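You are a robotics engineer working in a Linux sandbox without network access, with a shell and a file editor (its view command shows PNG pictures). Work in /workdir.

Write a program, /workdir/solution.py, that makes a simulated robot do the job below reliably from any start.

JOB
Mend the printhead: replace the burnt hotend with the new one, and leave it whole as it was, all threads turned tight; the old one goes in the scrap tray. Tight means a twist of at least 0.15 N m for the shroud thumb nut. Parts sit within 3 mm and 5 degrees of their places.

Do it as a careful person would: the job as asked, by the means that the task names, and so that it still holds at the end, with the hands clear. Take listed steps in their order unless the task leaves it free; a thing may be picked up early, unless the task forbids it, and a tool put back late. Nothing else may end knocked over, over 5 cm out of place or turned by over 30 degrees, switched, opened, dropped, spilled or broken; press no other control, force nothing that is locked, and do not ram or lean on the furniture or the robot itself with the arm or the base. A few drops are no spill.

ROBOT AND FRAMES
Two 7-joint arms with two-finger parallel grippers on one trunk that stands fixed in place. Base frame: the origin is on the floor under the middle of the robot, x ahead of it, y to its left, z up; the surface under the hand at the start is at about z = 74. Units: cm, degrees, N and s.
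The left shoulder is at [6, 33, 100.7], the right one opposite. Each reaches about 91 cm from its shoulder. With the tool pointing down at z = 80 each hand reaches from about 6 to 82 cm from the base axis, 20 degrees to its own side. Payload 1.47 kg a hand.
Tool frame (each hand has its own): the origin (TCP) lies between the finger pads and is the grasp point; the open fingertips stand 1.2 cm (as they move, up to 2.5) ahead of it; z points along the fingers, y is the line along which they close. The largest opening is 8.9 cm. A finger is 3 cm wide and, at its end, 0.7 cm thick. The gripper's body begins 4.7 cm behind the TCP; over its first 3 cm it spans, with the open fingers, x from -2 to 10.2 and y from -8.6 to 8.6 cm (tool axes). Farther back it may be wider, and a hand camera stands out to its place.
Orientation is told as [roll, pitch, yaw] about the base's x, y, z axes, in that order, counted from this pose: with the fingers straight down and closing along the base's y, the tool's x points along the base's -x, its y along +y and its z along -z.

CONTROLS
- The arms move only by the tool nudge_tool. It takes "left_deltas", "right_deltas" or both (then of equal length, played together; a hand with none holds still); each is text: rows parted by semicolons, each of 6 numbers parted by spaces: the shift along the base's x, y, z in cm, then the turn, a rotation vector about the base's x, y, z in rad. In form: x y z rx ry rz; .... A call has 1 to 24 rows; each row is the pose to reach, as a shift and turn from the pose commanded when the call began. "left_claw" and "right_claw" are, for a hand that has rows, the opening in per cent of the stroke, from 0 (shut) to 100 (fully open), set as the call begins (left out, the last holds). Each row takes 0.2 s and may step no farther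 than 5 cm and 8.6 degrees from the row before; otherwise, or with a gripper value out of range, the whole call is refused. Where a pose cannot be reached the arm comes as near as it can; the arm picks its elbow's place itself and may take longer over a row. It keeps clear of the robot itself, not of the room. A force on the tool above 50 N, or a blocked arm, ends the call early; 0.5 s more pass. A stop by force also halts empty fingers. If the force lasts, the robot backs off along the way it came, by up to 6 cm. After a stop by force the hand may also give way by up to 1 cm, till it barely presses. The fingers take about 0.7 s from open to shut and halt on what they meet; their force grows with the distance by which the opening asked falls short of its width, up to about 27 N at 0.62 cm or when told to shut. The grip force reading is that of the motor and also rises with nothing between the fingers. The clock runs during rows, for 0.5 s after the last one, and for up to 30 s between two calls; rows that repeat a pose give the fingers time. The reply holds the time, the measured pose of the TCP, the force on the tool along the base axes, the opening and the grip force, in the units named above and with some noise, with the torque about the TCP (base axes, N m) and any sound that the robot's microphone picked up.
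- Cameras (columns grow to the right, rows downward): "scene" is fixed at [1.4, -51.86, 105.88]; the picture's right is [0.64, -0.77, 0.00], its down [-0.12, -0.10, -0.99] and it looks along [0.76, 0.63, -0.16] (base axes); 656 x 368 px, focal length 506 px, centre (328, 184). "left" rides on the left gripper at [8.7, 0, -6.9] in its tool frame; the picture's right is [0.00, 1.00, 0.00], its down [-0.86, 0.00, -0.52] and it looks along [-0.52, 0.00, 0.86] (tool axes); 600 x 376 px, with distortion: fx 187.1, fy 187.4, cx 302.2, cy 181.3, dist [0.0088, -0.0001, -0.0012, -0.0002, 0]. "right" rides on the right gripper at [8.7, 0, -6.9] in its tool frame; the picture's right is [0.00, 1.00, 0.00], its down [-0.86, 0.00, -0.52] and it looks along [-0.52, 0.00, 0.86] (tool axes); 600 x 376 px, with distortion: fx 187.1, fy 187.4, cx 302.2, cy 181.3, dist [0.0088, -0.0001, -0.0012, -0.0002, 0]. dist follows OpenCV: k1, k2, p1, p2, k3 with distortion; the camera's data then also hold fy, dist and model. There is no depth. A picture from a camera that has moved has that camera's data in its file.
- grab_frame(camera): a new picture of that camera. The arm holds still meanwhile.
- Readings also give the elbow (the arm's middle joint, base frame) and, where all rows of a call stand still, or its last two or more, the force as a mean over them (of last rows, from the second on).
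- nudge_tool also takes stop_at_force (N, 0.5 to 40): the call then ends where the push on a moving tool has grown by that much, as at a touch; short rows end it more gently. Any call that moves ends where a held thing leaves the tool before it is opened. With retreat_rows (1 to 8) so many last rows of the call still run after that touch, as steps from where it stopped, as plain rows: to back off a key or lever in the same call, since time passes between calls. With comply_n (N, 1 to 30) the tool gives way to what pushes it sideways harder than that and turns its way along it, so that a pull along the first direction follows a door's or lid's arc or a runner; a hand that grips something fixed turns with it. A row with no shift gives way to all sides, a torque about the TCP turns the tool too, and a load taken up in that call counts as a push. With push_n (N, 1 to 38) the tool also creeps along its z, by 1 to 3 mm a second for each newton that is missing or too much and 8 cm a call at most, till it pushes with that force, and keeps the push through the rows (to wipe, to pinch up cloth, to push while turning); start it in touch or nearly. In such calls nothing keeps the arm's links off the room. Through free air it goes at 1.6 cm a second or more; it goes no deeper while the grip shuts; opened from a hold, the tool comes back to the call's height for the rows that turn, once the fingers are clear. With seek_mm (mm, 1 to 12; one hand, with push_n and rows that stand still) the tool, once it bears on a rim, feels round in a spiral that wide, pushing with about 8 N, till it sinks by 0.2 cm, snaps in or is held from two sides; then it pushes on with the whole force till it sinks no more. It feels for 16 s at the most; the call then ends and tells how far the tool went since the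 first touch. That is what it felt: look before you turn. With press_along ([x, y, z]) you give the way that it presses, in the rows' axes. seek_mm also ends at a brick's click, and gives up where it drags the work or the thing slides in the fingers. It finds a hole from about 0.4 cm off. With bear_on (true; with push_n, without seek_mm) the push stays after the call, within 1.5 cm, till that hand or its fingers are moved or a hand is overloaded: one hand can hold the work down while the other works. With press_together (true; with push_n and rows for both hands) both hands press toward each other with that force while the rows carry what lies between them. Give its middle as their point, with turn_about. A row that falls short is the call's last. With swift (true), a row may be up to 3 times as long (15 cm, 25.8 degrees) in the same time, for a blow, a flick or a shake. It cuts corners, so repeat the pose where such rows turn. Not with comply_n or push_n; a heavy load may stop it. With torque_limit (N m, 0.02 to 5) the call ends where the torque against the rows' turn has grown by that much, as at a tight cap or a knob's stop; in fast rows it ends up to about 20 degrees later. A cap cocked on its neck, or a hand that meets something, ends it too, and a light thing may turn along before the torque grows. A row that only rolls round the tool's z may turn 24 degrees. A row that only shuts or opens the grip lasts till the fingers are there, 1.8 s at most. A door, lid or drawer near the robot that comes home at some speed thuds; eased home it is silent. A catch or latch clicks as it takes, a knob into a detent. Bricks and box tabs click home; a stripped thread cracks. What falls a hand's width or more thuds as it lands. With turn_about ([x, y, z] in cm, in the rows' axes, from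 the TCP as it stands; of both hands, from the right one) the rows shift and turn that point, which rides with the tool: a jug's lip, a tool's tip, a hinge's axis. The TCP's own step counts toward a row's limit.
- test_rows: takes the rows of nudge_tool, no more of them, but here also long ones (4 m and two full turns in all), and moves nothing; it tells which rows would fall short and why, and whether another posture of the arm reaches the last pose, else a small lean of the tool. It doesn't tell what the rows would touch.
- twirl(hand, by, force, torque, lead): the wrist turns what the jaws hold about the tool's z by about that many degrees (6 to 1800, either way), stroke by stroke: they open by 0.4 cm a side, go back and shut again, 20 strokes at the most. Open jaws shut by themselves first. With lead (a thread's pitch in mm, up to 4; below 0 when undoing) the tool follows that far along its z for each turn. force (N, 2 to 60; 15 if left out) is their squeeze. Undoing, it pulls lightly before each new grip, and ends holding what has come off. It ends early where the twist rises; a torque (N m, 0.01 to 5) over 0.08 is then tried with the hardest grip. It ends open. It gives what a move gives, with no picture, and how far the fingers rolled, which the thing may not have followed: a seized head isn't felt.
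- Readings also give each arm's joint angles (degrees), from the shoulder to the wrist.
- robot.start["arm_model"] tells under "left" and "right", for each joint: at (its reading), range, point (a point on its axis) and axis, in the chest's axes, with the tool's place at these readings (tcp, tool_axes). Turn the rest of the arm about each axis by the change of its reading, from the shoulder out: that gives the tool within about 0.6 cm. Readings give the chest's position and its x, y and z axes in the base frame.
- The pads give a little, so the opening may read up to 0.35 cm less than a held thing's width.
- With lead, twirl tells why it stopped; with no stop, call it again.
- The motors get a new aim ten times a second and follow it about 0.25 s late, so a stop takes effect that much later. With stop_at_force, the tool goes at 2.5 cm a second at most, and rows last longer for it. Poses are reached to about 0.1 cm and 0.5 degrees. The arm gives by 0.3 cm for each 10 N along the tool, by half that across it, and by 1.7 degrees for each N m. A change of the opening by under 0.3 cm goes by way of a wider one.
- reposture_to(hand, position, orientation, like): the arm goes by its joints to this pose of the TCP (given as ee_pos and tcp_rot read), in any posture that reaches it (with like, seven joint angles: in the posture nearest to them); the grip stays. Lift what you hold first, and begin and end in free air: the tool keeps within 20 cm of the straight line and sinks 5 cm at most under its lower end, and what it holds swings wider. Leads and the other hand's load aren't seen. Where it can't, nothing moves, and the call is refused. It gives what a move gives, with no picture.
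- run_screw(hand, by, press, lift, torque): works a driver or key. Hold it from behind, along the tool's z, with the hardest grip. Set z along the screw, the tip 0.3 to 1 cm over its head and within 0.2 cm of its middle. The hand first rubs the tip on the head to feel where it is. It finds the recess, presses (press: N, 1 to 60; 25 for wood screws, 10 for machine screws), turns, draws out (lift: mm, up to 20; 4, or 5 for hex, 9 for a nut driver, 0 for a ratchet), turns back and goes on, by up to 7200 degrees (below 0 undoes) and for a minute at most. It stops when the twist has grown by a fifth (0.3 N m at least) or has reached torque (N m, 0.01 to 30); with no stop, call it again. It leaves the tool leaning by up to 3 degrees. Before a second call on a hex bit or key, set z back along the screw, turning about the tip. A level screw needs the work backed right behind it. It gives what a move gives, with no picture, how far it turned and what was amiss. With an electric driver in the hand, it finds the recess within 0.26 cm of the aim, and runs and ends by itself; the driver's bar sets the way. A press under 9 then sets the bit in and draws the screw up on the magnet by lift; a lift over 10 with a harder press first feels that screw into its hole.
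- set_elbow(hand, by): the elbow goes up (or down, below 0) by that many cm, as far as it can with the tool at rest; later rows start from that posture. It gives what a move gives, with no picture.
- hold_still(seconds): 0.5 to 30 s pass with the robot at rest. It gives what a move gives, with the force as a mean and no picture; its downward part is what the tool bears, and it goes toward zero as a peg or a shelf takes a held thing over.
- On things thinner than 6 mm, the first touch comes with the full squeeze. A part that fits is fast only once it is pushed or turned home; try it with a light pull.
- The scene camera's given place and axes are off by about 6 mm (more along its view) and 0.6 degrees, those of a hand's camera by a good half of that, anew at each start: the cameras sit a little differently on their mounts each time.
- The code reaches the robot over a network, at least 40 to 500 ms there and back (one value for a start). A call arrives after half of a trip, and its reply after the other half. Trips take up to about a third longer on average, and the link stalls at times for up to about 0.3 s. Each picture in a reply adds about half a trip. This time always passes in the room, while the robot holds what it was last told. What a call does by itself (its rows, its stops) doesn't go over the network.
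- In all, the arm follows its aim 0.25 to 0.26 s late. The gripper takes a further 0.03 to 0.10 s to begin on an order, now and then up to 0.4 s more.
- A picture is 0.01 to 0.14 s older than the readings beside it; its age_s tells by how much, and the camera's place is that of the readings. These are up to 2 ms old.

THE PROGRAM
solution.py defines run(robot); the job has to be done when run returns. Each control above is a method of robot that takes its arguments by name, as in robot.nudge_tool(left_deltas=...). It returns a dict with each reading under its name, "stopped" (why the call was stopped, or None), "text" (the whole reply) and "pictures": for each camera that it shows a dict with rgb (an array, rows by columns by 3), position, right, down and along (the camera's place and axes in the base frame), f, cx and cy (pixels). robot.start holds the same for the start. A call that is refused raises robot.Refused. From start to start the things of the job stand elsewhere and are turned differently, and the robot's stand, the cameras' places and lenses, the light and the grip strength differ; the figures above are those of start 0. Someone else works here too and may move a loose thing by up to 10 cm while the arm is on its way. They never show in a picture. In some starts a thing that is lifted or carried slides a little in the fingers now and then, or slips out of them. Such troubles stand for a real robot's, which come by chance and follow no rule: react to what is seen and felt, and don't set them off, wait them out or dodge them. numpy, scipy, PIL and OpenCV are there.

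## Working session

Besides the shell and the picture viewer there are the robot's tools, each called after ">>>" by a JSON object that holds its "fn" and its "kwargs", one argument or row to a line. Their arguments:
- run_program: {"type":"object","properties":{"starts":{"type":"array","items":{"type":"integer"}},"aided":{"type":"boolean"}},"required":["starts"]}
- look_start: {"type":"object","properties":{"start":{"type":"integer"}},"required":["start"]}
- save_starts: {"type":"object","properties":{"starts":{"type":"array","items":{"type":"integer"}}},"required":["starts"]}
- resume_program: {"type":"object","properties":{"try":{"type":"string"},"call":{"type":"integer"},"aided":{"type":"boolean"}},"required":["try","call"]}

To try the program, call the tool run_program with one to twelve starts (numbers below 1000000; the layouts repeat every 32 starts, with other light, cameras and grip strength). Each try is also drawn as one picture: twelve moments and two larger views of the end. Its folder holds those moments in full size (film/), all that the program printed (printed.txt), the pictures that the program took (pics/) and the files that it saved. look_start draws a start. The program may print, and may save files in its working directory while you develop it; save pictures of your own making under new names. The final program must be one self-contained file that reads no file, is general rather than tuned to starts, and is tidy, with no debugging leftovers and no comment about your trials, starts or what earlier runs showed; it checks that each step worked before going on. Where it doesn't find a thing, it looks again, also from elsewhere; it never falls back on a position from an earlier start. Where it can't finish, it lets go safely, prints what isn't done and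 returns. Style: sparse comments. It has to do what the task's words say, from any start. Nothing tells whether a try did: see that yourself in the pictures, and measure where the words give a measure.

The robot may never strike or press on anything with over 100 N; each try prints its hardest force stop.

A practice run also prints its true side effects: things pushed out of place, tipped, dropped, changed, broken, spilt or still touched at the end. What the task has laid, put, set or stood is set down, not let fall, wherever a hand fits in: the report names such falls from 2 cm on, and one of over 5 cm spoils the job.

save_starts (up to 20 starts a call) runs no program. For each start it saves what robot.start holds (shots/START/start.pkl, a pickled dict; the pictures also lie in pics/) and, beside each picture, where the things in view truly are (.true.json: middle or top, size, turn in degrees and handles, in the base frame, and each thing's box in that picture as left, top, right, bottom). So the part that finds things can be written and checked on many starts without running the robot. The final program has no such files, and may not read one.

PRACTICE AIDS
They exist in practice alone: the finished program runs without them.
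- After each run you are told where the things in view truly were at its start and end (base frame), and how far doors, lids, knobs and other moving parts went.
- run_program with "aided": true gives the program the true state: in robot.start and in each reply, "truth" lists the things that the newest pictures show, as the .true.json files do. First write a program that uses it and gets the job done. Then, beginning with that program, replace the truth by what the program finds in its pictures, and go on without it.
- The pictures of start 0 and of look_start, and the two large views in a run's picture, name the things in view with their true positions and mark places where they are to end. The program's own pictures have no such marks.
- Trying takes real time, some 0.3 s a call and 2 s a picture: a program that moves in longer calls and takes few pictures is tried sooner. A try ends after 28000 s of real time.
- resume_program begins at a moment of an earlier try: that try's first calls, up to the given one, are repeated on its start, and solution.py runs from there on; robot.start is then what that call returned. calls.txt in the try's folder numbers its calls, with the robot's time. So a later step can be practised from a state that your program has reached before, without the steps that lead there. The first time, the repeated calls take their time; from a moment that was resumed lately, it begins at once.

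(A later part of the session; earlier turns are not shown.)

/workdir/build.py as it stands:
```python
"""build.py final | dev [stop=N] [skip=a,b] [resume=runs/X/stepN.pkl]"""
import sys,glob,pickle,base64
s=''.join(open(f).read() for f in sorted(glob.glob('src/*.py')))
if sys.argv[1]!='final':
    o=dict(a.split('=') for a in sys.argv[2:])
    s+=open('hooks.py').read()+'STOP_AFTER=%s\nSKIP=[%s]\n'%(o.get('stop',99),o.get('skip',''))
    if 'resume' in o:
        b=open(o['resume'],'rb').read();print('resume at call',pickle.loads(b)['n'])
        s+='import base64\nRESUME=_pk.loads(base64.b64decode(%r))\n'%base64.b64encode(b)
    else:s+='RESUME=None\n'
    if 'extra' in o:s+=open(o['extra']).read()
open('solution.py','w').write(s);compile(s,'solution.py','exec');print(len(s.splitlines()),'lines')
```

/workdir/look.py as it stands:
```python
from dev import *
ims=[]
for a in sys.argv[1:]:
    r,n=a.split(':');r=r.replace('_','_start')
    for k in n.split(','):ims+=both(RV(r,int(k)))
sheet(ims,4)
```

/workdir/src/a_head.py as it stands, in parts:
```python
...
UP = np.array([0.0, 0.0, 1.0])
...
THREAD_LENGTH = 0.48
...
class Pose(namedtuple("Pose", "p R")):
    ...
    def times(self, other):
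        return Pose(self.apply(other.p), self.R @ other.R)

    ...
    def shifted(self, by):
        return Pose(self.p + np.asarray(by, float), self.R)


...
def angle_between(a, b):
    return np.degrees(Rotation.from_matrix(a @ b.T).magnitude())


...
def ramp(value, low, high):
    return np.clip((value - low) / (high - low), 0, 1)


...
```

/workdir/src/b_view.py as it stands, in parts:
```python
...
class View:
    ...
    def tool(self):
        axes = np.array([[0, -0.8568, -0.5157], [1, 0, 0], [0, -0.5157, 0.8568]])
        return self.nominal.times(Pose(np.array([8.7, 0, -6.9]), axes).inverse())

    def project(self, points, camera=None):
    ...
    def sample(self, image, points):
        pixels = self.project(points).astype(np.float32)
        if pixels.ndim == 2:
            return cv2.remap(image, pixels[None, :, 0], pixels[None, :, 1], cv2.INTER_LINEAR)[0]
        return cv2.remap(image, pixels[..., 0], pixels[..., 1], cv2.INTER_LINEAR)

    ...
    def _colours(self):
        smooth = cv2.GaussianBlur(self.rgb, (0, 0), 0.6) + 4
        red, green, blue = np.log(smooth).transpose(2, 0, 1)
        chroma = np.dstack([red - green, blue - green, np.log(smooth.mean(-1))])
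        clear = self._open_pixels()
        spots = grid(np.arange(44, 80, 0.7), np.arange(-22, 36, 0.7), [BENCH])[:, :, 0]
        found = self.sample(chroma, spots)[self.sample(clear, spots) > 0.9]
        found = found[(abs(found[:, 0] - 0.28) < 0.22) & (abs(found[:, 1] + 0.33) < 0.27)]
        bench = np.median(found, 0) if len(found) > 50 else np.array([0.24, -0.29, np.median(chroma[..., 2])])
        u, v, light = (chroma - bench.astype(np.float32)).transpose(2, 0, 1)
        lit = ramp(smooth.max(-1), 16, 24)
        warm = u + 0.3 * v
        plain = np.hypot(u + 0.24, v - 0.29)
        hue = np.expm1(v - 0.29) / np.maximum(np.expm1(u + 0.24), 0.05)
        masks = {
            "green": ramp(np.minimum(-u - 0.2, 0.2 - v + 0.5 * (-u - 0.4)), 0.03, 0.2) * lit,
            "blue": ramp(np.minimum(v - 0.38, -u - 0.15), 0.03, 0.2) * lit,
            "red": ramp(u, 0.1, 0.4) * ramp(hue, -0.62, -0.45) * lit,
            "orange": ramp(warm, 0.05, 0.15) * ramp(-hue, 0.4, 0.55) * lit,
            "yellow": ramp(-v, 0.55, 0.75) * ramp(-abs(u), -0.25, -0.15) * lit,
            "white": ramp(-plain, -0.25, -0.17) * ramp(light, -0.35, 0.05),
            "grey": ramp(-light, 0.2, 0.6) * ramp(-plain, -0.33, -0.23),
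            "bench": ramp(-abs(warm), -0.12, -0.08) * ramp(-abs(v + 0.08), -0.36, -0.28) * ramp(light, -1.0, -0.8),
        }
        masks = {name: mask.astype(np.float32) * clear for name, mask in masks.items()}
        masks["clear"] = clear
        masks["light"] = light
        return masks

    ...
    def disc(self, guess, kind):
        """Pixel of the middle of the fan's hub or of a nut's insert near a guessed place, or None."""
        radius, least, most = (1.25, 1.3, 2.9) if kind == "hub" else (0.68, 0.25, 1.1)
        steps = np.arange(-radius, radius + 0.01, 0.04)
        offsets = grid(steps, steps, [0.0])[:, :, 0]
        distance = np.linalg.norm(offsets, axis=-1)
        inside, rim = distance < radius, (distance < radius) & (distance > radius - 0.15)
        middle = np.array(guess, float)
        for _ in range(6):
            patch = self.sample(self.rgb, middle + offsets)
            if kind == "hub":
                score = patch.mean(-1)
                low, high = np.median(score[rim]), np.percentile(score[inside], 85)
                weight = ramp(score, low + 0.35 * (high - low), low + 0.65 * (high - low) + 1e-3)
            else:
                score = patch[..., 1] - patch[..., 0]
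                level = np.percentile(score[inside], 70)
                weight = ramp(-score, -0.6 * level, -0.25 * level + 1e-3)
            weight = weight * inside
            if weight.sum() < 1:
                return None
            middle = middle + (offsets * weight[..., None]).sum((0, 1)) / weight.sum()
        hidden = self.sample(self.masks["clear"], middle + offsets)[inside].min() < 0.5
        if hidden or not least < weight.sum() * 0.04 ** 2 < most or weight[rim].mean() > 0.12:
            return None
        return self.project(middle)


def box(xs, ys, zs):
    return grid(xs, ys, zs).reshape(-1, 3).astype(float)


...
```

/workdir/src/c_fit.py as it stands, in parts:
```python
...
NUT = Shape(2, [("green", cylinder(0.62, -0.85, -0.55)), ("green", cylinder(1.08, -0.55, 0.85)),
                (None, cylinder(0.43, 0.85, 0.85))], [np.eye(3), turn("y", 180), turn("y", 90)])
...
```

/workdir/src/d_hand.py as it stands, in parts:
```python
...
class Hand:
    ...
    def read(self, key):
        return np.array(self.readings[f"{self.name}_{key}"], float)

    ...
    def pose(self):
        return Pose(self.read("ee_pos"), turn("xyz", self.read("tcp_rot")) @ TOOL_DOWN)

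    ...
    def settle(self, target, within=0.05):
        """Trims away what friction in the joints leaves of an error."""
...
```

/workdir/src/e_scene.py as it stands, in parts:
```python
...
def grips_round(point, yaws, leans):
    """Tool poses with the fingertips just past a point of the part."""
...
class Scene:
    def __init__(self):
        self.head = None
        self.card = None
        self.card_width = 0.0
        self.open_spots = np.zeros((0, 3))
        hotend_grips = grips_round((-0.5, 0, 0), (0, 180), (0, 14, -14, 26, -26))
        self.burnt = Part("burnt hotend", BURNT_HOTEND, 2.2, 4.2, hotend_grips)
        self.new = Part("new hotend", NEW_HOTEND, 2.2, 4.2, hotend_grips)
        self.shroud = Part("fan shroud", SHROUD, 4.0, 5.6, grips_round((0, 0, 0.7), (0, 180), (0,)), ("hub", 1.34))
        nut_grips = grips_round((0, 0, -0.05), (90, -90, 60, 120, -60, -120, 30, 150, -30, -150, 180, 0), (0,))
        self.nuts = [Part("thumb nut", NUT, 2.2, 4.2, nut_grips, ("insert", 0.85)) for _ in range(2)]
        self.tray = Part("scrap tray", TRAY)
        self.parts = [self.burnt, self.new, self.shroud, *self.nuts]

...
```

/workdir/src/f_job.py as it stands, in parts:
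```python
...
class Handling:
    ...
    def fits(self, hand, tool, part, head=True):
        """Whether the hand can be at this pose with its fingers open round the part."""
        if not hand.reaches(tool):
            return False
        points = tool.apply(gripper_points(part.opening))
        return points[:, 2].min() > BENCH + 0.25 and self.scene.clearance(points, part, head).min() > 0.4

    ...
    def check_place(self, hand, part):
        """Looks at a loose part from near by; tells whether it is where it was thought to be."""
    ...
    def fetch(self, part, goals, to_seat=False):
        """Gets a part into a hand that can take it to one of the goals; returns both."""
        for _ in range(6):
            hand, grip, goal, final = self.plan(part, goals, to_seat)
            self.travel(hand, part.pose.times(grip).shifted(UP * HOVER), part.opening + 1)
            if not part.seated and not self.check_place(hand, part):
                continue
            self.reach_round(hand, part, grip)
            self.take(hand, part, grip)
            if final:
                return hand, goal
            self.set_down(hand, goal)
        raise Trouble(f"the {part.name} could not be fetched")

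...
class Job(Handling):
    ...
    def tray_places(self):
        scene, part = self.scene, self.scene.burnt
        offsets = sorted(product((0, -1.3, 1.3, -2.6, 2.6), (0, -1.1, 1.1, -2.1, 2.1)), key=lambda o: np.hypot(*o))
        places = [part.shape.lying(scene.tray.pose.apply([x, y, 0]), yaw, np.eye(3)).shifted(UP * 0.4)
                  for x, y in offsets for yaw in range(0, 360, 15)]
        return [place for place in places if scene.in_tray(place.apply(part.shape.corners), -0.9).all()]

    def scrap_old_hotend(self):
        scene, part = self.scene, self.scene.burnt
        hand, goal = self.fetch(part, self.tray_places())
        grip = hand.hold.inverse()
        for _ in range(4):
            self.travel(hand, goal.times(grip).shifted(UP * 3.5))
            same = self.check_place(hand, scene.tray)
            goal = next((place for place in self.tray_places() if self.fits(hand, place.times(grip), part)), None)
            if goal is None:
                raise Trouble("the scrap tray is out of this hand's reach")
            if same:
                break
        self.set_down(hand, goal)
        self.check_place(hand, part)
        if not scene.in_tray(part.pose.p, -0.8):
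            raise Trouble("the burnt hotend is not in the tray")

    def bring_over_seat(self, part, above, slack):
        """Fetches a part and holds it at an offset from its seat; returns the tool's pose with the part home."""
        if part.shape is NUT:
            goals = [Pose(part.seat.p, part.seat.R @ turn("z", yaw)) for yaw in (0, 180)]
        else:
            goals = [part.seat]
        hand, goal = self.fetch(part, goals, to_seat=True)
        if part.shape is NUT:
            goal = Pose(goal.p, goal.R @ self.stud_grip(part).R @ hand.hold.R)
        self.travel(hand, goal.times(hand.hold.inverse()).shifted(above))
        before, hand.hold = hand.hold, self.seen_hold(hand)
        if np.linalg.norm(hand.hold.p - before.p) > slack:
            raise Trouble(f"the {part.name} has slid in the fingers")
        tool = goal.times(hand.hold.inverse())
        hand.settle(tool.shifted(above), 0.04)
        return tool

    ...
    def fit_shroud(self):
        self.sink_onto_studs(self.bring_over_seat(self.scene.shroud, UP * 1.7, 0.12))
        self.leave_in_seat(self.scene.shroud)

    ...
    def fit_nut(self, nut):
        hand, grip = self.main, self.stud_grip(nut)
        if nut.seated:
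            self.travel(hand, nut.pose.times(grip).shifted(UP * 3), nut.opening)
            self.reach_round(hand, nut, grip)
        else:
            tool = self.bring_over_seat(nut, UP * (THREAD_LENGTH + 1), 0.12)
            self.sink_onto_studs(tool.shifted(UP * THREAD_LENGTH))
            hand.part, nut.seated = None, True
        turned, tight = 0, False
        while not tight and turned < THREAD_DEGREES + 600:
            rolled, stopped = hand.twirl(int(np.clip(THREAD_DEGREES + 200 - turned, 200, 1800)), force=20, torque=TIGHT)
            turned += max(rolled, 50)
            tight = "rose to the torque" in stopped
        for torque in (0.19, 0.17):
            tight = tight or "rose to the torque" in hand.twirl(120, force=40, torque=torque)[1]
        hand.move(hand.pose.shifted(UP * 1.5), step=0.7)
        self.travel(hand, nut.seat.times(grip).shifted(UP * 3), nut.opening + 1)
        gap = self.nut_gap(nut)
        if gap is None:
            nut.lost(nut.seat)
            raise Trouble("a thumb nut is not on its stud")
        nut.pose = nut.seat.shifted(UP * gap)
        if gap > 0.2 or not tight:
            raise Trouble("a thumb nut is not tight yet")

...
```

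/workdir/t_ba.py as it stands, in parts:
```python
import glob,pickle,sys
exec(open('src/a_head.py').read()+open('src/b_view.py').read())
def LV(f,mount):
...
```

View /workdir/v/a.png

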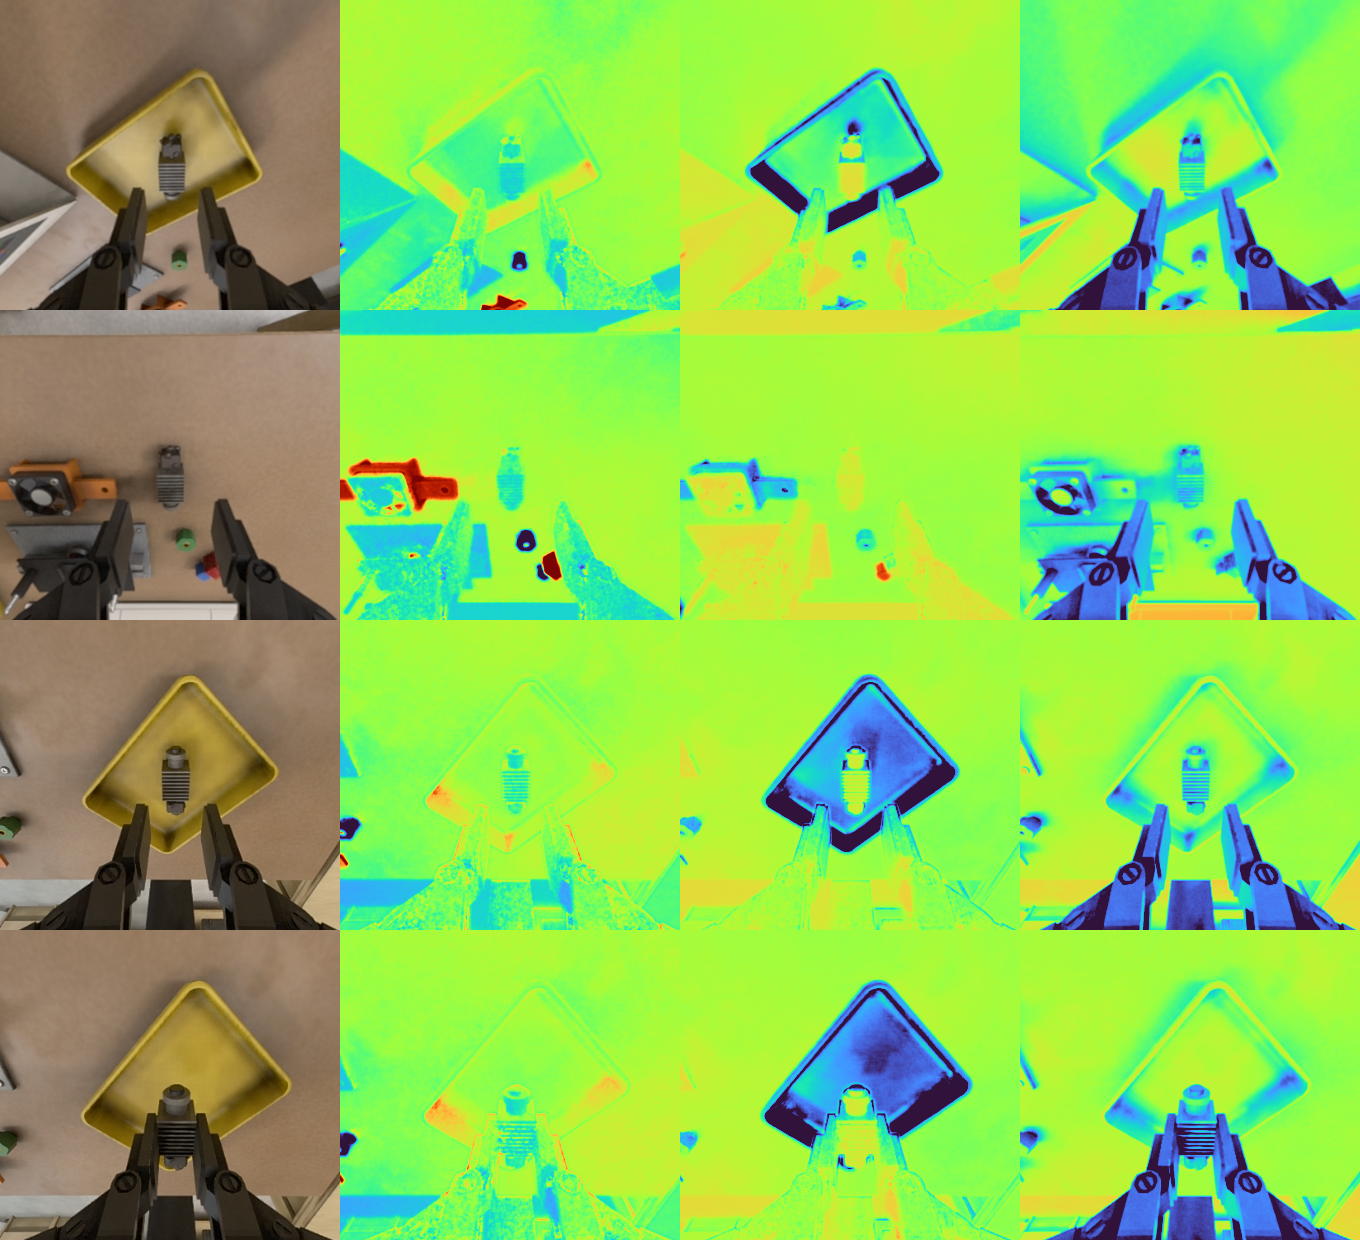

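```bash
cd /workdir && python3 - <<'E'
import re
def sub(f,a,b):
    s=open(f).read();assert s.count(a)==1,(f,a,s.count(a));open(f,'w').write(s.replace(a,b))
f='src/b_view.py';s=open(f).read()
i=s.index('        radius, least, most = ');j=s.index('\n\ndef box(')
s=s[:i]+'''        if kind == "hub":
            radius, image = 0.78, self.rgb.mean(-1)
        else:
            radius, image = 0.43, self.rgb[..., 0] - self.rgb[..., 1]
        angles = np.arange(32) * np.pi / 16
        spokes = np.stack([np.cos(angles), np.sin(angles), 0 * angles], 1)
        radii = radius + np.arange(-0.28, 0.29, 0.01)
        middle = np.array(guess, float)
        for _ in range(5):
            profiles = cv2.GaussianBlur(self.sample(image, middle + spokes[:, None] * radii[:, None]), (21, 1), 4)
            edge = radii[np.gradient(profiles, axis=1).argmin(1)]
            circle = least_squares(lambda x: (spokes + UP) @ x - edge, [0, 0, radius], loss="cauchy", f_scale=0.03)
            middle[:2] += circle.x[:2]
        on_circle = (abs(circle.fun) < 0.06) * self.sample(self.masks["clear"], middle + spokes * radius)
        return self.project(middle) if on_circle.mean() > 0.78 and abs(circle.x[2] - radius) < 0.1 else None
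'''+s[j:]
open(f,'w').write(s)
sub(f,'''"yellow": ramp(-v, 0.55, 0.75) * ramp(-abs(u), -0.25, -0.15) * lit,''','''"yellow": ramp(-v - 1.2 * u, 0.25, 0.4) * ramp(-abs(u), -0.3, -0.2) * lit,''')
sub(f,'''        masks = {name: mask.astype''','''        # The tray tints what lies in it, so there anything that is not yellow counts as grey.
        tray = cv2.morphologyEx(masks["yellow"] * clear, cv2.MORPH_CLOSE, np.ones((45, 45)))
        masks["grey"] = np.maximum(masks["grey"], (tray - masks["yellow"]) * ramp(-light, -0.2, 0.1))
        masks = {name: mask.astype''')
sub('src/e_scene.py','grips_round((-0.5, 0, 0)','grips_round((-0.6, 0, 0)')
sub('src/d_hand.py','''        for _ in range(6):
            error = offset''','''        for _ in range(4):
            error = offset''')
sub('src/f_job.py','hand.settle(tool.shifted(above), 0.04)','hand.settle(tool.shifted(above), 0.06)')
sub('src/f_job.py','''            goal = next((place for place in self.tray_places() if self.fits(hand, place.times(grip), part)), None)
''','''            places = sorted(self.tray_places(), key=lambda place: angle_between(place.R, goal.R) // 20)
            goal = next((place for place in places if self.fits(hand, place.times(grip), part)), None)
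''')
E
python3 look.py 016_0:97,82 016_10:85,79; python3 build.py dev resume=runs/016_start0/step7.pkl
```

```text
resume at call 121
1165 lines
```

View /workdir/v/a.png

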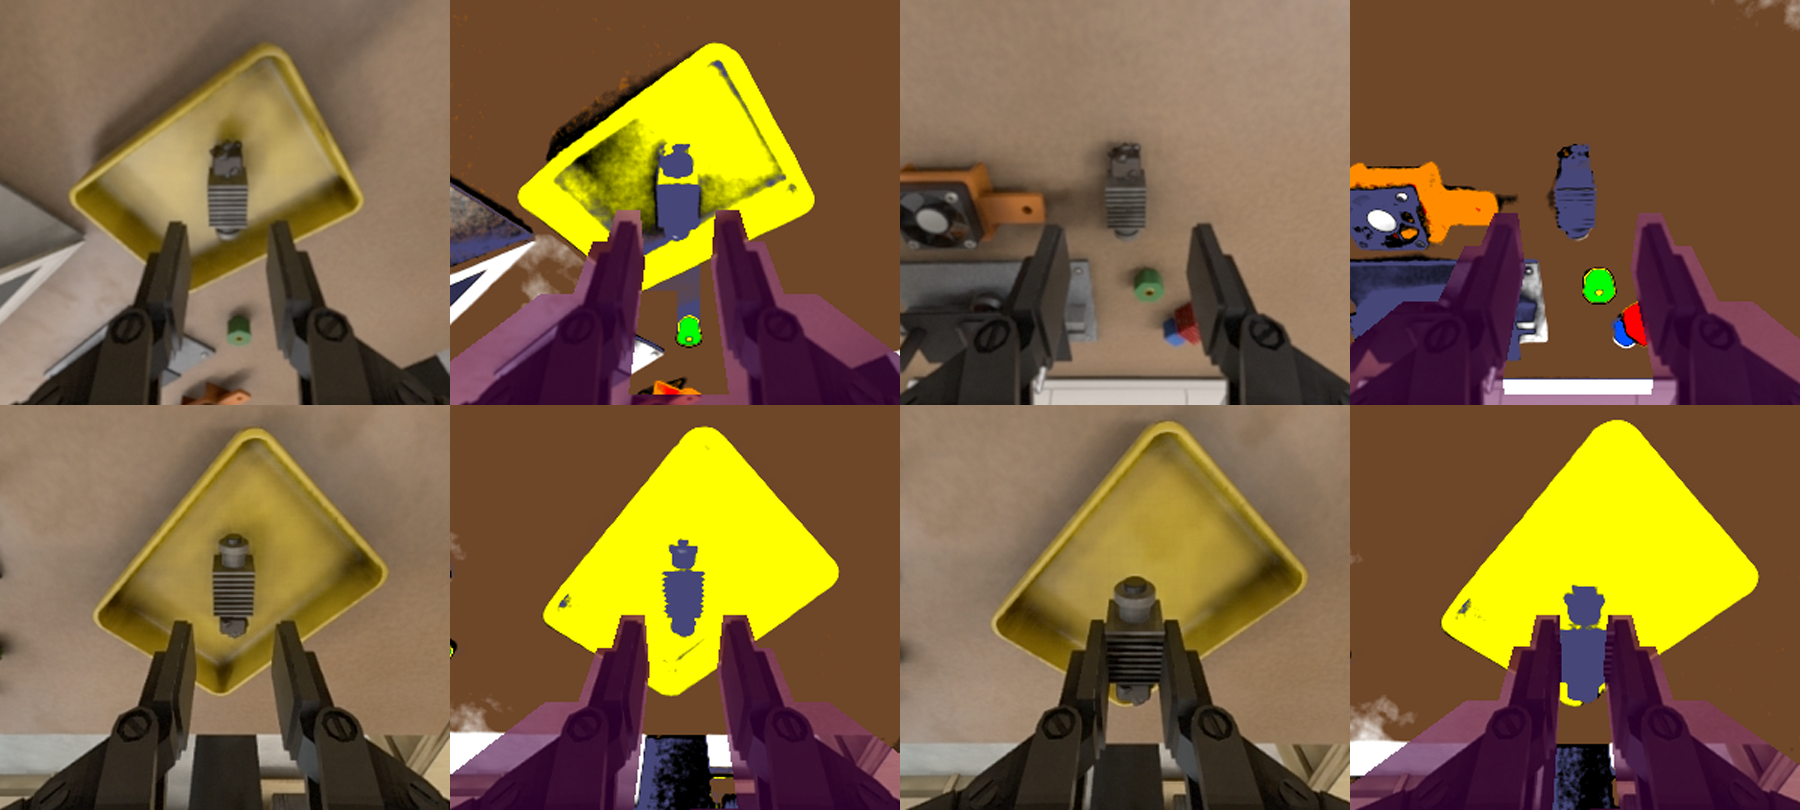

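```bash
cd /workdir && cat > ed.py <<'E'
def sub(f,a,b):
    f='src/'+f+'.py' if '.' not in f else f
    s=open(f).read();assert s.count(a)==1,(f,a,s.count(a));open(f,'w').write(s.replace(a,b))
def between(f,a,b,new):
    f='src/'+f+'.py' if '.' not in f else f
    s=open(f).read();assert s.count(a)==1,(a,s.count(a));i=s.index(a);j=s.index(b,i+1) if b else len(s);open(f,'w').write(s[:i]+new+s[j:])
E
python3 - <<'E'
from ed import *
between('b_view','        tray = cv2.morph','        masks = {name: mask.astype','''        tray = cv2.morphologyEx(masks["yellow"] * clear, cv2.MORPH_OPEN, np.ones((3, 3)))
        tray = np.maximum(cv2.morphologyEx(tray, cv2.MORPH_CLOSE, np.ones((45, 45))), masks["yellow"])
        masks["grey"] = np.maximum(masks["grey"], (tray - masks["yellow"]) * ramp(-light, 0, 0.3))
        masks["yellow"] = tray
''')
E
python3 t2.py 'runs/011*' | cut -c1-150; python3 build.py dev resume=runs/016_start0/step7.pkl
```

```text
011_start1 (True, True, True) head [-1.06 -0.2 ] 1.0 card [77.8 28.3] -10.0 53 gap 9.0 
      scrap tray ('d', array([1.1, 1.1, 0. ]), 'rot', array([  -0. ,   -0. , -179.9]))
      scrap tray ('d', array([-0.41,  0.13,  0.  ]), 'rot', array([  0.,   0., 180.]))
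      new hotend ('d', array([0.83, 0.52, 0.  ]), 'rot', array([ 0. ,  0. , -1.8]))
      new hotend ('d', array([-0.4 , -0.35,  0.  ]), 'rot', array([ 0. ,  0. , -2.2]))
      t 0.2
011_start10 (True, True, True) head [-0.18  0.33] 0.2 card [83.9 28.8] 0.0 42 gap 12.6 
      scrap tray ('d', array([-0.14, -0.02,  0.  ]), 'rot', array([  0. ,   0. , 179.6]))
      scrap tray ('d', array([-0.55, -0.61,  0.  ]), 'rot', array([  -0. ,   -0. , -179.4]))
      new hotend ('d', array([ 0.29, -0.27,  0.  ]), 'rot', array([0. , 0. , 4.5]))
      new hotend ('d', array([0.47, 0.6 , 0.  ]), 'rot', array([ 0. ,  0. , -9.9]))
      t 0.3
011_start13 (True, True, True) head [0.51 0.21] -0.3 card [77.2 18.7] 0.0 42 gap 10.2 
      new hotend ('d', array([0.69, 0.29, 0.  ]), 'rot', array([0. , 0. , 1.9]))
      new hotend ('d', array([-0.01, -0.12,  0.  ]), 'rot', array([ 0. ,  0. , -0.2]))
      t 0.2
011_start3 (True, True, True) head [-1.22 -0.59] 1.9 card [82.7 27.4] -2.0 42 gap 12.0 
      new hotend ('d', array([0.24, 0.01, 0.  ]), 'rot', array([ 0. ,  0. , -0.3]))
      new hotend ('d', array([-0.33,  0.17,  0.  ]), 'rot', array([ 0. ,  0. , -0.7]))
      t 0.3
011_start6 (True, True, True) head [-0.28 -0.39] -0.6 card [76.   8.9] 3.0 43 gap 10.2 
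      scrap tray ('d', array([ 1.2 , -0.54,  0.  ]), 'rot', array([  -0. ,   -0. , -175.9]))
      scrap tray ('d', array([0.25, 0.89, 0.  ]), 'rot', array([  0.,   0., 180.]))
      new hotend ('d', array([ 0.74, -0.37,  0.  ]), 'rot', array([ 0. ,  0. , -0.8]))
      new hotend ('d', array([0.02, 0.54, 0.  ]), 'rot', array([ 0. ,  0. , -0.9]))
      t 0.2
011_start8 (True, True, True) head [-0.24 -0.1 ] -0.3 card [78.5 22.6] 3.0 43 gap 12.6 
      scrap tray ('d', array([ 0.27, -0.3 ,  0.  ]), 'rot', array([  -0. ,   -0. , -179.8]))
      scrap tray ('d', array([ 0.49, -0.23,  0.  ]), 'rot', array([  -0. ,   -0. , -179.3]))
      new hotend ('d', array([ 0.2 , -0.36, -0.1 ]), 'rot', array([ 0. ,  0. , -7.2]))
      new hotend ('d', array([ 0.27, -0.53, -0.1 ]), 'rot', array([ 0. ,  0. , -5.4]))
      t 0.3
resume at call 121
1167 lines
```

>>> {"fn": "resume_program", "kwargs": {
  "try": "016_start0",
  "call": 121,
  "aided": true
}}

```text
start 0: the program ran to its end; ended at 966 s after 81 calls; force stops 0; side effects: none; picture: runs/017_start0/film.png
truly, at the start (base frame, cm): new hotend middle [68.1, 21.1, 75.1], turned 43.0 degrees; fan shroud middle [66.5, 5.5, 79.1], turned -90.0 degrees; shroud thumb nut middle [66.5, 10.3, 80.4], turned -90.0 degrees; shroud thumb nut middle [66.5, 0.7, 80.4], turned -90.0 degrees; burnt hotend middle [66.2, 5.5, 78.0], turned -90.0 degrees; scrap top [75.1, -16.0, 74.4], turned -101.0 degrees; stepper driver module middle [48.4, 55.0, 75.9], turned 90.0 degrees; stepper driver module middle [44.2, 55.0, 75.9], turned -90.0 degrees; scrap tray middle [75.1, -16.0, 75.4], turned -101.0 degrees
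truly, at the end (base frame, cm): new hotend middle [66.2, 5.6, 78.0], turned -90.0 degrees; fan shroud middle [66.5, 5.4, 79.1], turned -90.0 degrees; shroud thumb nut middle [66.5, 10.3, 80.4], turned 68.0 degrees; shroud thumb nut middle [66.5, 0.7, 80.4], turned 57.0 degrees; burnt hotend middle [74.5, -16.2, 75.5], turned 45.0 degrees; scrap top [75.1, -16.0, 74.4], turned -101.0 degrees
[173] Trying again: the thumb nut has slid in the fingers.
[199] The printhead is mended.
```

```bash
cd /workdir; grep -v -E "fit " runs/017_start0/log.txt | sed -e 's/truth //' | cut -c1-170 | grep -v -E "new hotend|fan shroud \[.*in tool \[-?[4-9]"
```

```text
 121  542.9 l hold_ 1 [66.12, 5.58, 83.24] y-0.2 t[0.2, -0.0] w 4.21 F [0.5, -0.1, 0.3] J7 -134.5 {'seconds': 0.5}  
STEP 7 fit_shroud after call 121 real 479
     == plan cpu 0.0 ('fan shroud', 'left', 'grip', '[0.0, 0.0, 2.95] y0.0 t[0.0, 0.0]', 'to', '[66.51, 5.54, 79.1] y-0.2 t[0.0, 0.0]', True)
 122  544.0 l nudge 2 [66.09, 5.6, 83.89] y-0.2 t[0.2, -0.0] w 4.21 F [1.0, 0.7, 0.6] J7 -134.7   
 123  545.6 l nudge 5 [56.49, 5.43, 83.82] y0.4 t[-0.0, 0.2] w 6.63 F [0.2, 0.3, 0.3] J7 -125.0 {'claw': 74.58}  
 124  546.7 l nudge 2 [56.27, 5.32, 82.86] y-0.1 t[-0.1, 0.1] w 6.63 F [0.6, -0.2, 0.2] J7 -124.3 {'claw': 74.58}  
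 125 look left
        fan shroud [56.3, 5.4, 75.4] -90.0 0 [74.0, 76.8] in tool [-0.04, 0.09, 7.46]
 126  548.2 l nudge 3 [56.4, 5.35, 81.31] y0.4 t[0.3, -0.2] w 5.6 F [0.3, -0.7, 0.6] J7 -123.0 {'claw': 63.28}  
 127  550.7 l nudge 9 [56.35, 5.36, 78.35] y0.4 t[0.3, -0.2] w 5.6 F [-0.2, -0.4, 0.4] J7 -121.8 {'force': 5.0}  
 128  552.1 l nudge 2 [56.32, 5.35, 78.35] y0.4 t[0.1, -0.3] w 3.99 F [-0.3, -0.4, -0.6] J7 -121.7 {'claw': 0.0}  
 129 look left
        fan shroud [56.3, 5.3, 75.4] -90.0 0 [74.0, 76.8] in tool [0.04, -0.06, 2.95]
     == seen_hold cpu 0.1 [0.02, 0.03, 2.95]
 130  554.2 l nudge 5 [56.32, 5.33, 85.85] y0.4 t[0.1, -0.4] w 3.99 F [-0.2, -0.9, 0.3] J7 -125.2   
 131  555.8 l nudge 5 [66.55, 5.57, 85.87] y-0.2 t[-0.1, 0.0] w 3.99 F [0.0, 0.8, -0.5] J7 -136.3   
 132  557.1 l nudge 3 [66.52, 5.43, 83.74] y-0.2 t[-0.2, 0.0] w 3.99 F [-0.2, 0.2, 0.4] J7 -135.7   
 133 look left
        fan shroud [66.5, 5.4, 80.8] -90.0 1 [79.3, 82.2] in tool [0.02, -0.02, 2.94]
     == seen_hold cpu 0.1 [0.05, -0.0, 2.95]
 134  558.3 l nudge 1 [66.53, 5.57, 83.75] y-0.2 t[0.1, 0.3] w 3.99 F [0.1, -0.8, -0.2] J7 -135.9   
 135  562.9 l nudge 23 [66.58, 5.52, 82.08] y-0.2 t[0.2, 0.3] w 3.99 F [-0.5, -0.8, 0.1] J7 -134.9 {'force': 3.0}  row 19 (left hand): the force on the tool changed by as
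 136  564.1 l nudge 2 [66.58, 5.52, 82.08] y-0.2 t[0.2, 0.3] w 5.6 F [0.0, -0.1, 0.3] J7 -134.9 {'claw': 63.28}  
 137  565.8 l nudge 5 [66.53, 5.57, 85.12] y-0.2 t[0.2, 0.3] w 5.6 F [0.9, 0.7, 0.7] J7 -135.8   
 138 look left
        fan shroud [66.6, 5.5, 79.1] -90.0 0 [77.7, 80.5] in tool [-0.1, -0.09, 6.02]
STEP 8 fit_nut after call 138 real 504
     == plan cpu 0.0 ('thumb nut', 'left', 'grip', '[0.0, 0.0, 2.2] y90.0 t[0.0, 0.0]', 'to', '[66.53, 10.34, 80.35] y-0.2 t[0.0, 0.0]', True)
 139  571.0 l nudge 21 [65.12, 11.61, 84.29] y167.0 t[0.3, -0.1] w 5.19 F [-0.6, 0.2, 0.3] J7 18.4 {'claw': 58.76}  
 140  575.8 l nudge 21 [63.84, 17.28, 83.51] y-33.7 t[-0.4, 0.1] w 5.19 F [0.0, 0.2, -0.2] J7 159.9 {'claw': 58.76}  
 141  577.1 l nudge 3 [63.79, 17.36, 81.57] y-33.8 t[0.1, -0.1] w 5.19 F [-0.1, 0.7, -0.1] J7 160.0 {'claw': 58.76}  
 142 look left
        shroud thumb nut [63.7, 17.3, 74.9] -33.0 0 [74.0, 75.7] in tool [0.05, -0.11, 6.67]
 143  578.6 l nudge 3 [63.76, 17.29, 80.07] y-36.9 t[0.1, -0.1] w 4.19 F [1.4, 0.6, -0.1] J7 157.1 {'claw': 47.46}  
 144  581.1 l nudge 9 [63.86, 17.32, 77.07] y-36.9 t[0.1, -0.1] w 4.19 F [-0.4, 0.3, -0.1] J7 157.8 {'force': 5.0}  
 145  582.5 l nudge 2 [63.86, 17.32, 77.08] y-36.9 t[0.1, -0.1] w 2.19 F [-0.1, -0.3, -0.6] J7 157.8 {'claw': 0.0}  
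 146 look left
        shroud thumb nut [63.8, 17.4, 74.9] -32.0 1 [74.0, 75.7] in tool [0.1, 0.02, 2.18]
     == seen_hold cpu 0.1 [0.15, -0.02, 2.23]
 147  584.6 l nudge 5 [63.73, 17.29, 84.53] y-36.9 t[0.1, -0.1] w 2.19 F [-0.7, 0.2, -0.8] J7 157.7   
 148  589.5 l nudge 21 [65.79, 12.54, 84.63] y159.8 t[0.0, 0.4] w 2.19 F [0.1, 0.3, -0.4] J7 10.3   
 149  592.1 l nudge 10 [66.43, 10.48, 84.54] y89.8 t[-0.1, -0.2] w 2.19 F [0.2, 0.4, -0.4] J7 -53.1   
 150  593.2 l nudge 2 [66.46, 10.45, 84.01] y89.8 t[-0.1, -0.3] w 2.19 F [-0.2, -1.2, -0.7] J7 -53.0   
 151 look left
        shroud thumb nut [66.4, 10.4, 81.8] 94.0 0 [81.0, 82.7] in tool [0.06, 0.06, 2.21]
     == seen_hold cpu 0.1 [0.11, -0.01, 2.23]
 152  595.8 l nudge 15 [66.57, 10.46, 83.51] y89.8 t[0.0, -0.3] w 2.19 F [-1.2, -0.1, 0.3] J7 -53.0 {'force': 3.0}   row 9 (left hand): the force on the tool changed by a
 153  601.4 l nudge 5 [66.5, 10.44, 83.0] y89.8 t[0.0, 0.0] w 2.19 F [0.2, 0.5, 0.4] J7 -53.1 {'push_n': 6.0, 'seek_mm': 3.0}  stopped in row 5 (left hand): it sank and b
 154  660.9 l twirl 1 [66.47, 10.31, 82.91] y-20.8 t[0.7, -0.6] w 3.33 F [-0.5, -0.6, -0.8] J7 -162.5 {'by': 1800.0, 'lead': 0.8, 'force': 20.0, 'torque': 0.22} 1010.0 
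 155  728.3 l twirl 1 [66.45, 10.33, 82.75] y-21.3 t[0.5, -0.6] w 3.33 F [-0.2, -0.1, -1.1] J7 -164.3 {'by': 1350.0, 'lead': 0.8, 'force': 20.0, 'torque': 0.22} 1080.0 
 156  750.5 l twirl 1 [66.49, 10.28, 82.8] y115.5 t[-0.6, 0.1] w 3.33 F [0.3, -0.4, -0.4] J7 -38.2 {'by': 270.0, 'lead': 0.8, 'force': 20.0, 'torque': 0.22} 87.0 the twis
 157  751.9 l nudge 4 [66.48, 10.32, 84.35] y115.5 t[-0.6, 0.1] w 3.33 F [0.6, -0.6, -0.7] J7 -38.4   
 158  753.0 l nudge 2 [66.48, 10.3, 84.89] y115.5 t[-0.6, 0.1] w 3.33 F [-0.2, -0.7, -0.2] J7 -38.4   
 159  754.6 l nudge 5 [66.54, 10.4, 85.49] y89.8 t[-0.2, -0.1] w 5.25 F [0.4, 0.7, -0.5] J7 -62.6 {'claw': 58.76}  
 160 look left
        shroud thumb nut [66.5, 10.3, 80.4] 68.0 0 [79.5, 81.2] in tool [0.11, 0.06, 5.09]
     == nut_gap cpu 0.1 -0.009999999999999565
STEP 9 fit_nut after call 160 real 666
     == plan cpu 0.0 ('thumb nut', 'left', 'grip', '[0.0, 0.0, 2.2] y90.0 t[0.0, 0.0]', 'to', '[66.5, 0.74, 80.35] y-0.2 t[0.0, 0.0]', True)
 161  759.9 l nudge 21 [64.57, -1.5, 84.49] y-107.5 t[-0.0, 0.1] w 5.25 F [-0.1, -0.1, 0.6] J7 98.8 {'claw': 58.76}  
 162  762.5 l nudge 10 [63.85, -6.71, 84.03] y-37.9 t[-0.1, 0.1] w 5.25 F [-0.1, -0.5, -0.5] J7 169.4 {'claw': 58.76}  
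 163  763.8 l nudge 3 [63.84, -6.56, 81.5] y-38.0 t[-0.1, 0.1] w 5.25 F [-0.4, -0.2, -0.9] J7 168.9 {'claw': 58.76}  
 164 look left
        shroud thumb nut [63.8, -6.6, 74.9] -46.0 0 [74.0, 75.7] in tool [-0.0, -0.04, 6.6]
 165  765.3 l nudge 3 [63.8, -6.61, 80.06] y-37.1 t[0.2, -0.1] w 4.29 F [0.1, 0.1, -0.5] J7 169.7 {'claw': 47.46}  
 166  767.9 l nudge 9 [63.78, -6.74, 77.1] y-36.6 t[0.2, -0.2] w 4.29 F [-0.1, -0.5, -0.1] J7 170.0 {'force': 5.0}  
 167  769.3 l nudge 2 [63.8, -6.7, 77.08] y-36.6 t[0.3, -0.2] w 2.14 F [-0.4, -0.8, -0.1] J7 170.0 {'claw': 0.0}  
 168 look left
        shroud thumb nut [63.7, -6.6, 74.9] -47.0 0 [74.0, 75.7] in tool [0.15, 0.01, 2.18]
     == seen_hold cpu 0.1 [0.12, 0.03, 2.23]
 169  771.6 l nudge 6 [63.82, -6.71, 85.51] y-36.5 t[0.3, -0.2] w 2.14 F [0.6, -1.0, -0.4] J7 171.1   
 170  776.5 l nudge 21 [65.72, -1.42, 85.69] y159.8 t[0.1, 0.1] w 2.14 F [0.4, -0.2, -0.4] J7 11.5   
 171  779.1 l nudge 10 [66.55, 0.9, 85.52] y89.7 t[0.1, -0.3] w 2.14 F [-0.5, 0.6, 0.5] J7 -56.2   
 172  780.1 l nudge 2 [66.45, 0.85, 84.01] y89.8 t[-0.2, 0.1] w 2.14 F [0.4, 0.2, 0.0] J7 -55.9   
 173 look left
        shroud thumb nut [66.5, 0.8, 81.9] 80.0 1 [81.0, 82.8] in tool [0.05, -0.04, 2.11]
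     == seen_hold cpu 0.1 [0.0, -0.02, 2.23]
PRINT Trying again: the thumb nut has slid in the fingers.
 174  781.6 l nudge 2 [66.47, 0.81, 85.77] y89.8 t[-0.3, 0.2] w 2.14 F [-0.7, 0.2, 0.3] J7 -56.0   
 175  783.2 l nudge 4 [63.64, -6.62, 85.66] y89.7 t[0.0, -0.3] w 2.14 F [0.0, 0.8, 0.4] J7 -50.3   
 176  784.8 l nudge 5 [63.6, -6.62, 79.61] y89.8 t[0.2, 0.4] w 2.14 F [-0.1, 0.0, 0.7] J7 -49.8   
 177  786.7 l nudge 6 [63.71, -6.65, 77.74] y89.8 t[0.2, 0.4] w 2.14 F [0.0, -0.8, -0.4] J7 -49.8 {'force': 3.0}  
 178  788.9 l nudge 13 [63.74, -6.67, 77.05] y89.8 t[0.2, 0.4] w 2.14 F [-0.4, -0.5, 0.3] J7 -49.8 {'force': 2.5}   row 8 (left hand): the force on the tool changed by as
 179  790.5 l nudge 2 [63.74, -6.67, 77.05] y89.8 t[0.2, 0.4] w 3.34 F [-0.5, 0.6, 0.8] J7 -49.8 {'claw': 38.42}  
 180  792.2 l nudge 5 [63.76, -6.66, 81.6] y89.8 t[0.2, 0.4] w 3.34 F [-0.3, -0.2, 0.3] J7 -50.2   
 181 look left
        shroud thumb nut [63.7, -6.8, 74.9] 80.0 0 [74.0, 75.7] in tool [0.09, 0.04, 6.7]
     == plan cpu 0.0 ('thumb nut', 'left', 'grip', '[0.0, 0.0, 2.2] y90.0 t[0.0, 0.0]', 'to', '[66.5, 0.74, 80.35] y-0.2 t[0.0, 0.0]', True)
 182  793.5 l nudge 2 [63.77, -6.74, 81.52] y90.7 t[0.1, -0.3] w 5.26 F [0.0, 1.2, -0.1] J7 -49.1 {'claw': 58.76}  
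 183 look left
        shroud thumb nut [63.7, -6.8, 74.9] 80.0 0 [74.0, 75.7] in tool [0.09, 0.06, 6.62]
 184  795.1 l nudge 3 [63.75, -6.73, 80.05] y91.2 t[-0.2, 0.1] w 4.29 F [0.0, -0.1, 0.3] J7 -48.4 {'claw': 47.46}  
 185  797.5 l nudge 9 [63.75, -6.75, 77.07] y91.2 t[-0.2, 0.1] w 4.29 F [0.0, 0.3, -0.3] J7 -48.2 {'force': 5.0}  
 186  799.0 l nudge 2 [63.75, -6.74, 77.05] y91.7 t[-0.2, 0.1] w 2.13 F [0.1, -0.7, -0.1] J7 -47.7 {'claw': 0.0}  
 187 look left
        shroud thumb nut [63.8, -6.8, 74.9] 80.0 0 [74.0, 75.7] in tool [0.06, -0.04, 2.15]
     == seen_hold cpu 0.1 [0.02, -0.04, 2.2]
 188  801.1 l nudge 6 [63.78, -6.77, 85.56] y91.6 t[-0.1, 0.1] w 2.13 F [0.0, -0.1, 0.5] J7 -48.6   
 189  802.7 l nudge 4 [66.4, 0.79, 85.47] y89.9 t[-0.3, -0.0] w 2.13 F [0.4, 0.4, 0.2] J7 -55.9   
 190  803.7 l nudge 2 [66.48, 0.75, 84.07] y89.4 t[0.4, -0.1] w 2.13 F [0.0, -0.6, -0.1] J7 -56.6   
 191 look left
        shroud thumb nut [66.5, 0.8, 81.9] 78.0 0 [81.0, 82.7] in tool [-0.05, -0.03, 2.17]
     == seen_hold cpu 0.1 [0.0, -0.02, 2.2]
 192  804.9 l nudge 1 [66.48, 0.76, 84.08] y89.9 t[0.1, 0.3] w 2.13 F [-0.1, -1.1, -0.3] J7 -56.1   
 193  807.8 l nudge 16 [66.52, 0.78, 83.07] y89.9 t[0.2, 0.3] w 2.13 F [0.5, -0.5, 0.4] J7 -56.0 {'force': 3.0}  row 12 (left hand): the force on the tool changed by as m
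 194  875.7 l twirl 1 [66.54, 0.71, 82.75] y-20.3 t[0.2, -0.6] w 3.3 F [1.2, -0.3, 0.4] J7 -159.6 {'by': 1800.0, 'lead': 0.8, 'force': 20.0, 'torque': 0.22} 1190.0 
 195  935.1 l twirl 1 [66.5, 0.71, 82.88] y-20.7 t[0.2, -1.1] w 3.3 F [0.1, -0.2, 0.1] J7 -159.6 {'by': 1170.0, 'lead': 0.8, 'force': 20.0, 'torque': 0.22} 900.0 
 196  957.8 l twirl 1 [66.45, 0.82, 82.89] y109.7 t[-0.7, 0.2] w 3.3 F [1.0, -0.1, 0.2] J7 -37.6 {'by': 270.0, 'lead': 0.8, 'force': 20.0, 'torque': 0.22} 87.0 the twist 
 197  959.2 l nudge 4 [66.49, 0.81, 84.44] y109.7 t[-0.6, 0.2] w 3.3 F [0.3, 0.5, 0.5] J7 -37.8   
 198  960.7 l nudge 4 [66.42, 0.72, 85.54] y89.9 t[-0.2, 0.1] w 5.3 F [0.8, -0.8, -0.5] J7 -56.5 {'claw': 58.76}  
 199 look left
        shroud thumb nut [66.5, 0.7, 80.4] 57.0 0 [79.5, 81.2] in tool [0.01, -0.06, 5.14]
     == nut_gap cpu 0.1 0.03000000000000047
PRINT The printhead is mended.
 200  964.8 l nudge 16 [36.06, 30.02, 99.99] y30.0 t[0.0, -0.1] w 5.3 F [-0.2, 0.2, -0.1] J7 -147.8   
 201  965.9 r nudge 2 [36.05, -30.03, 99.96] y-30.0 t[-0.2, -0.0] w 3.36 F [0.0, -0.3, 0.3] J7 -136.1   
END real 844
```

View /workdir/runs/017_start0/film.png

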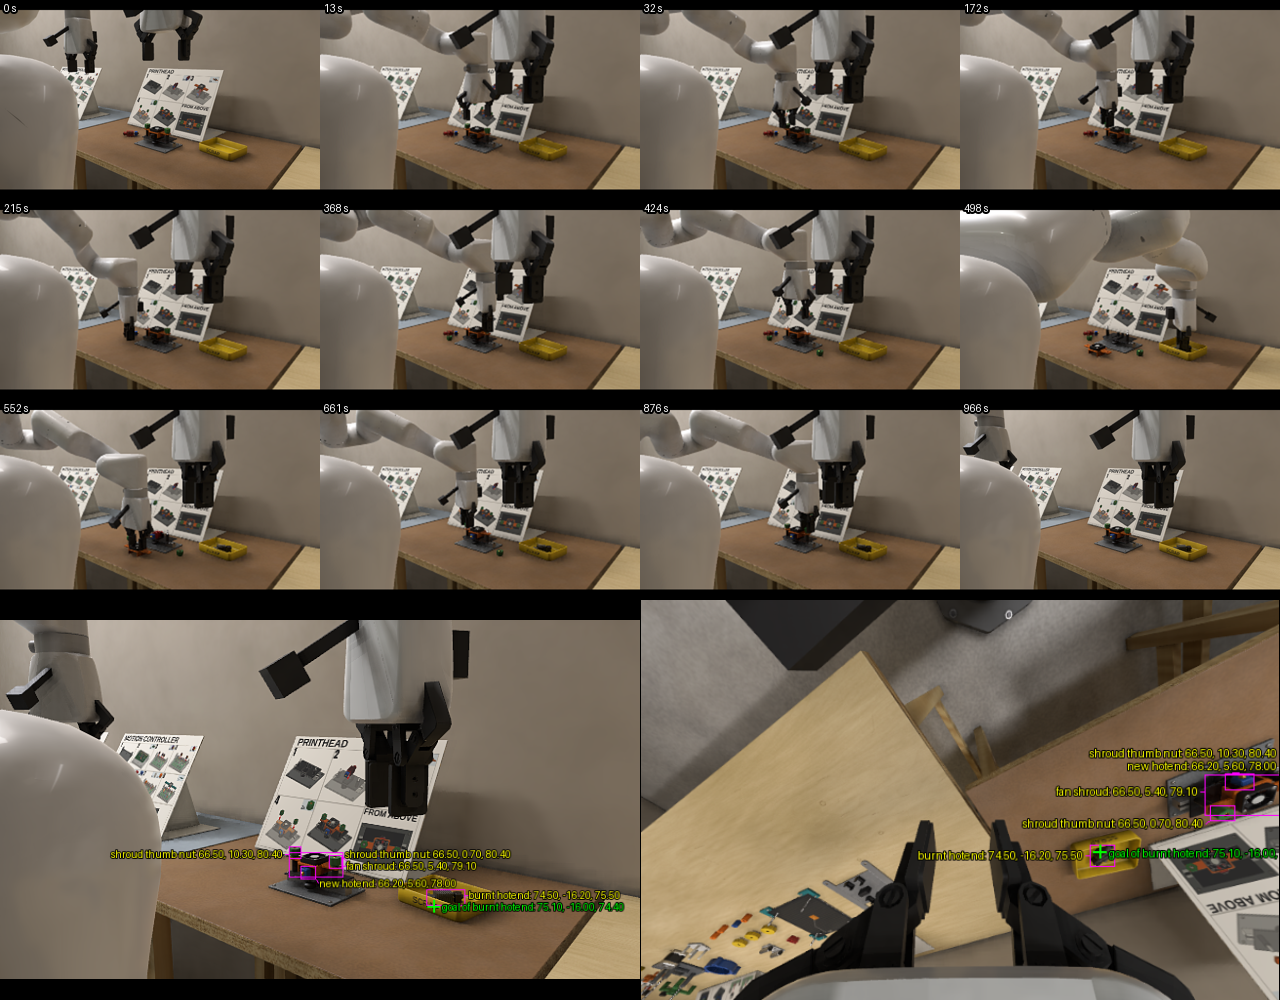

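```bash
cd /workdir && python3 - <<'E'
from ed import *
sub('f_job','''        hand, goal = self.fetch(part, goals, to_seat=True)
''','''        if part.shape is NUT and part.pose.R[2, 2] > 0.9:
            part.pose = Pose(part.pose.p, part.seat.R)
        hand, goal = self.fetch(part, goals, to_seat=True)
''')
sub('f_job','UP * (THREAD_LENGTH + 1), 0.12)','UP * (THREAD_LENGTH + 1), 0.25)')
sub('f_job','UP * 1.7, 0.12)','UP * 1.7, 0.25)')
sub('f_job','''        self.check_place(hand, part)
        if not scene.in_tray''','''        self.check_place(hand, part)
        self.check_place(hand, scene.tray)
        if not scene.in_tray''')
E
python3 build.py dev
```

```text
1169 lines
```

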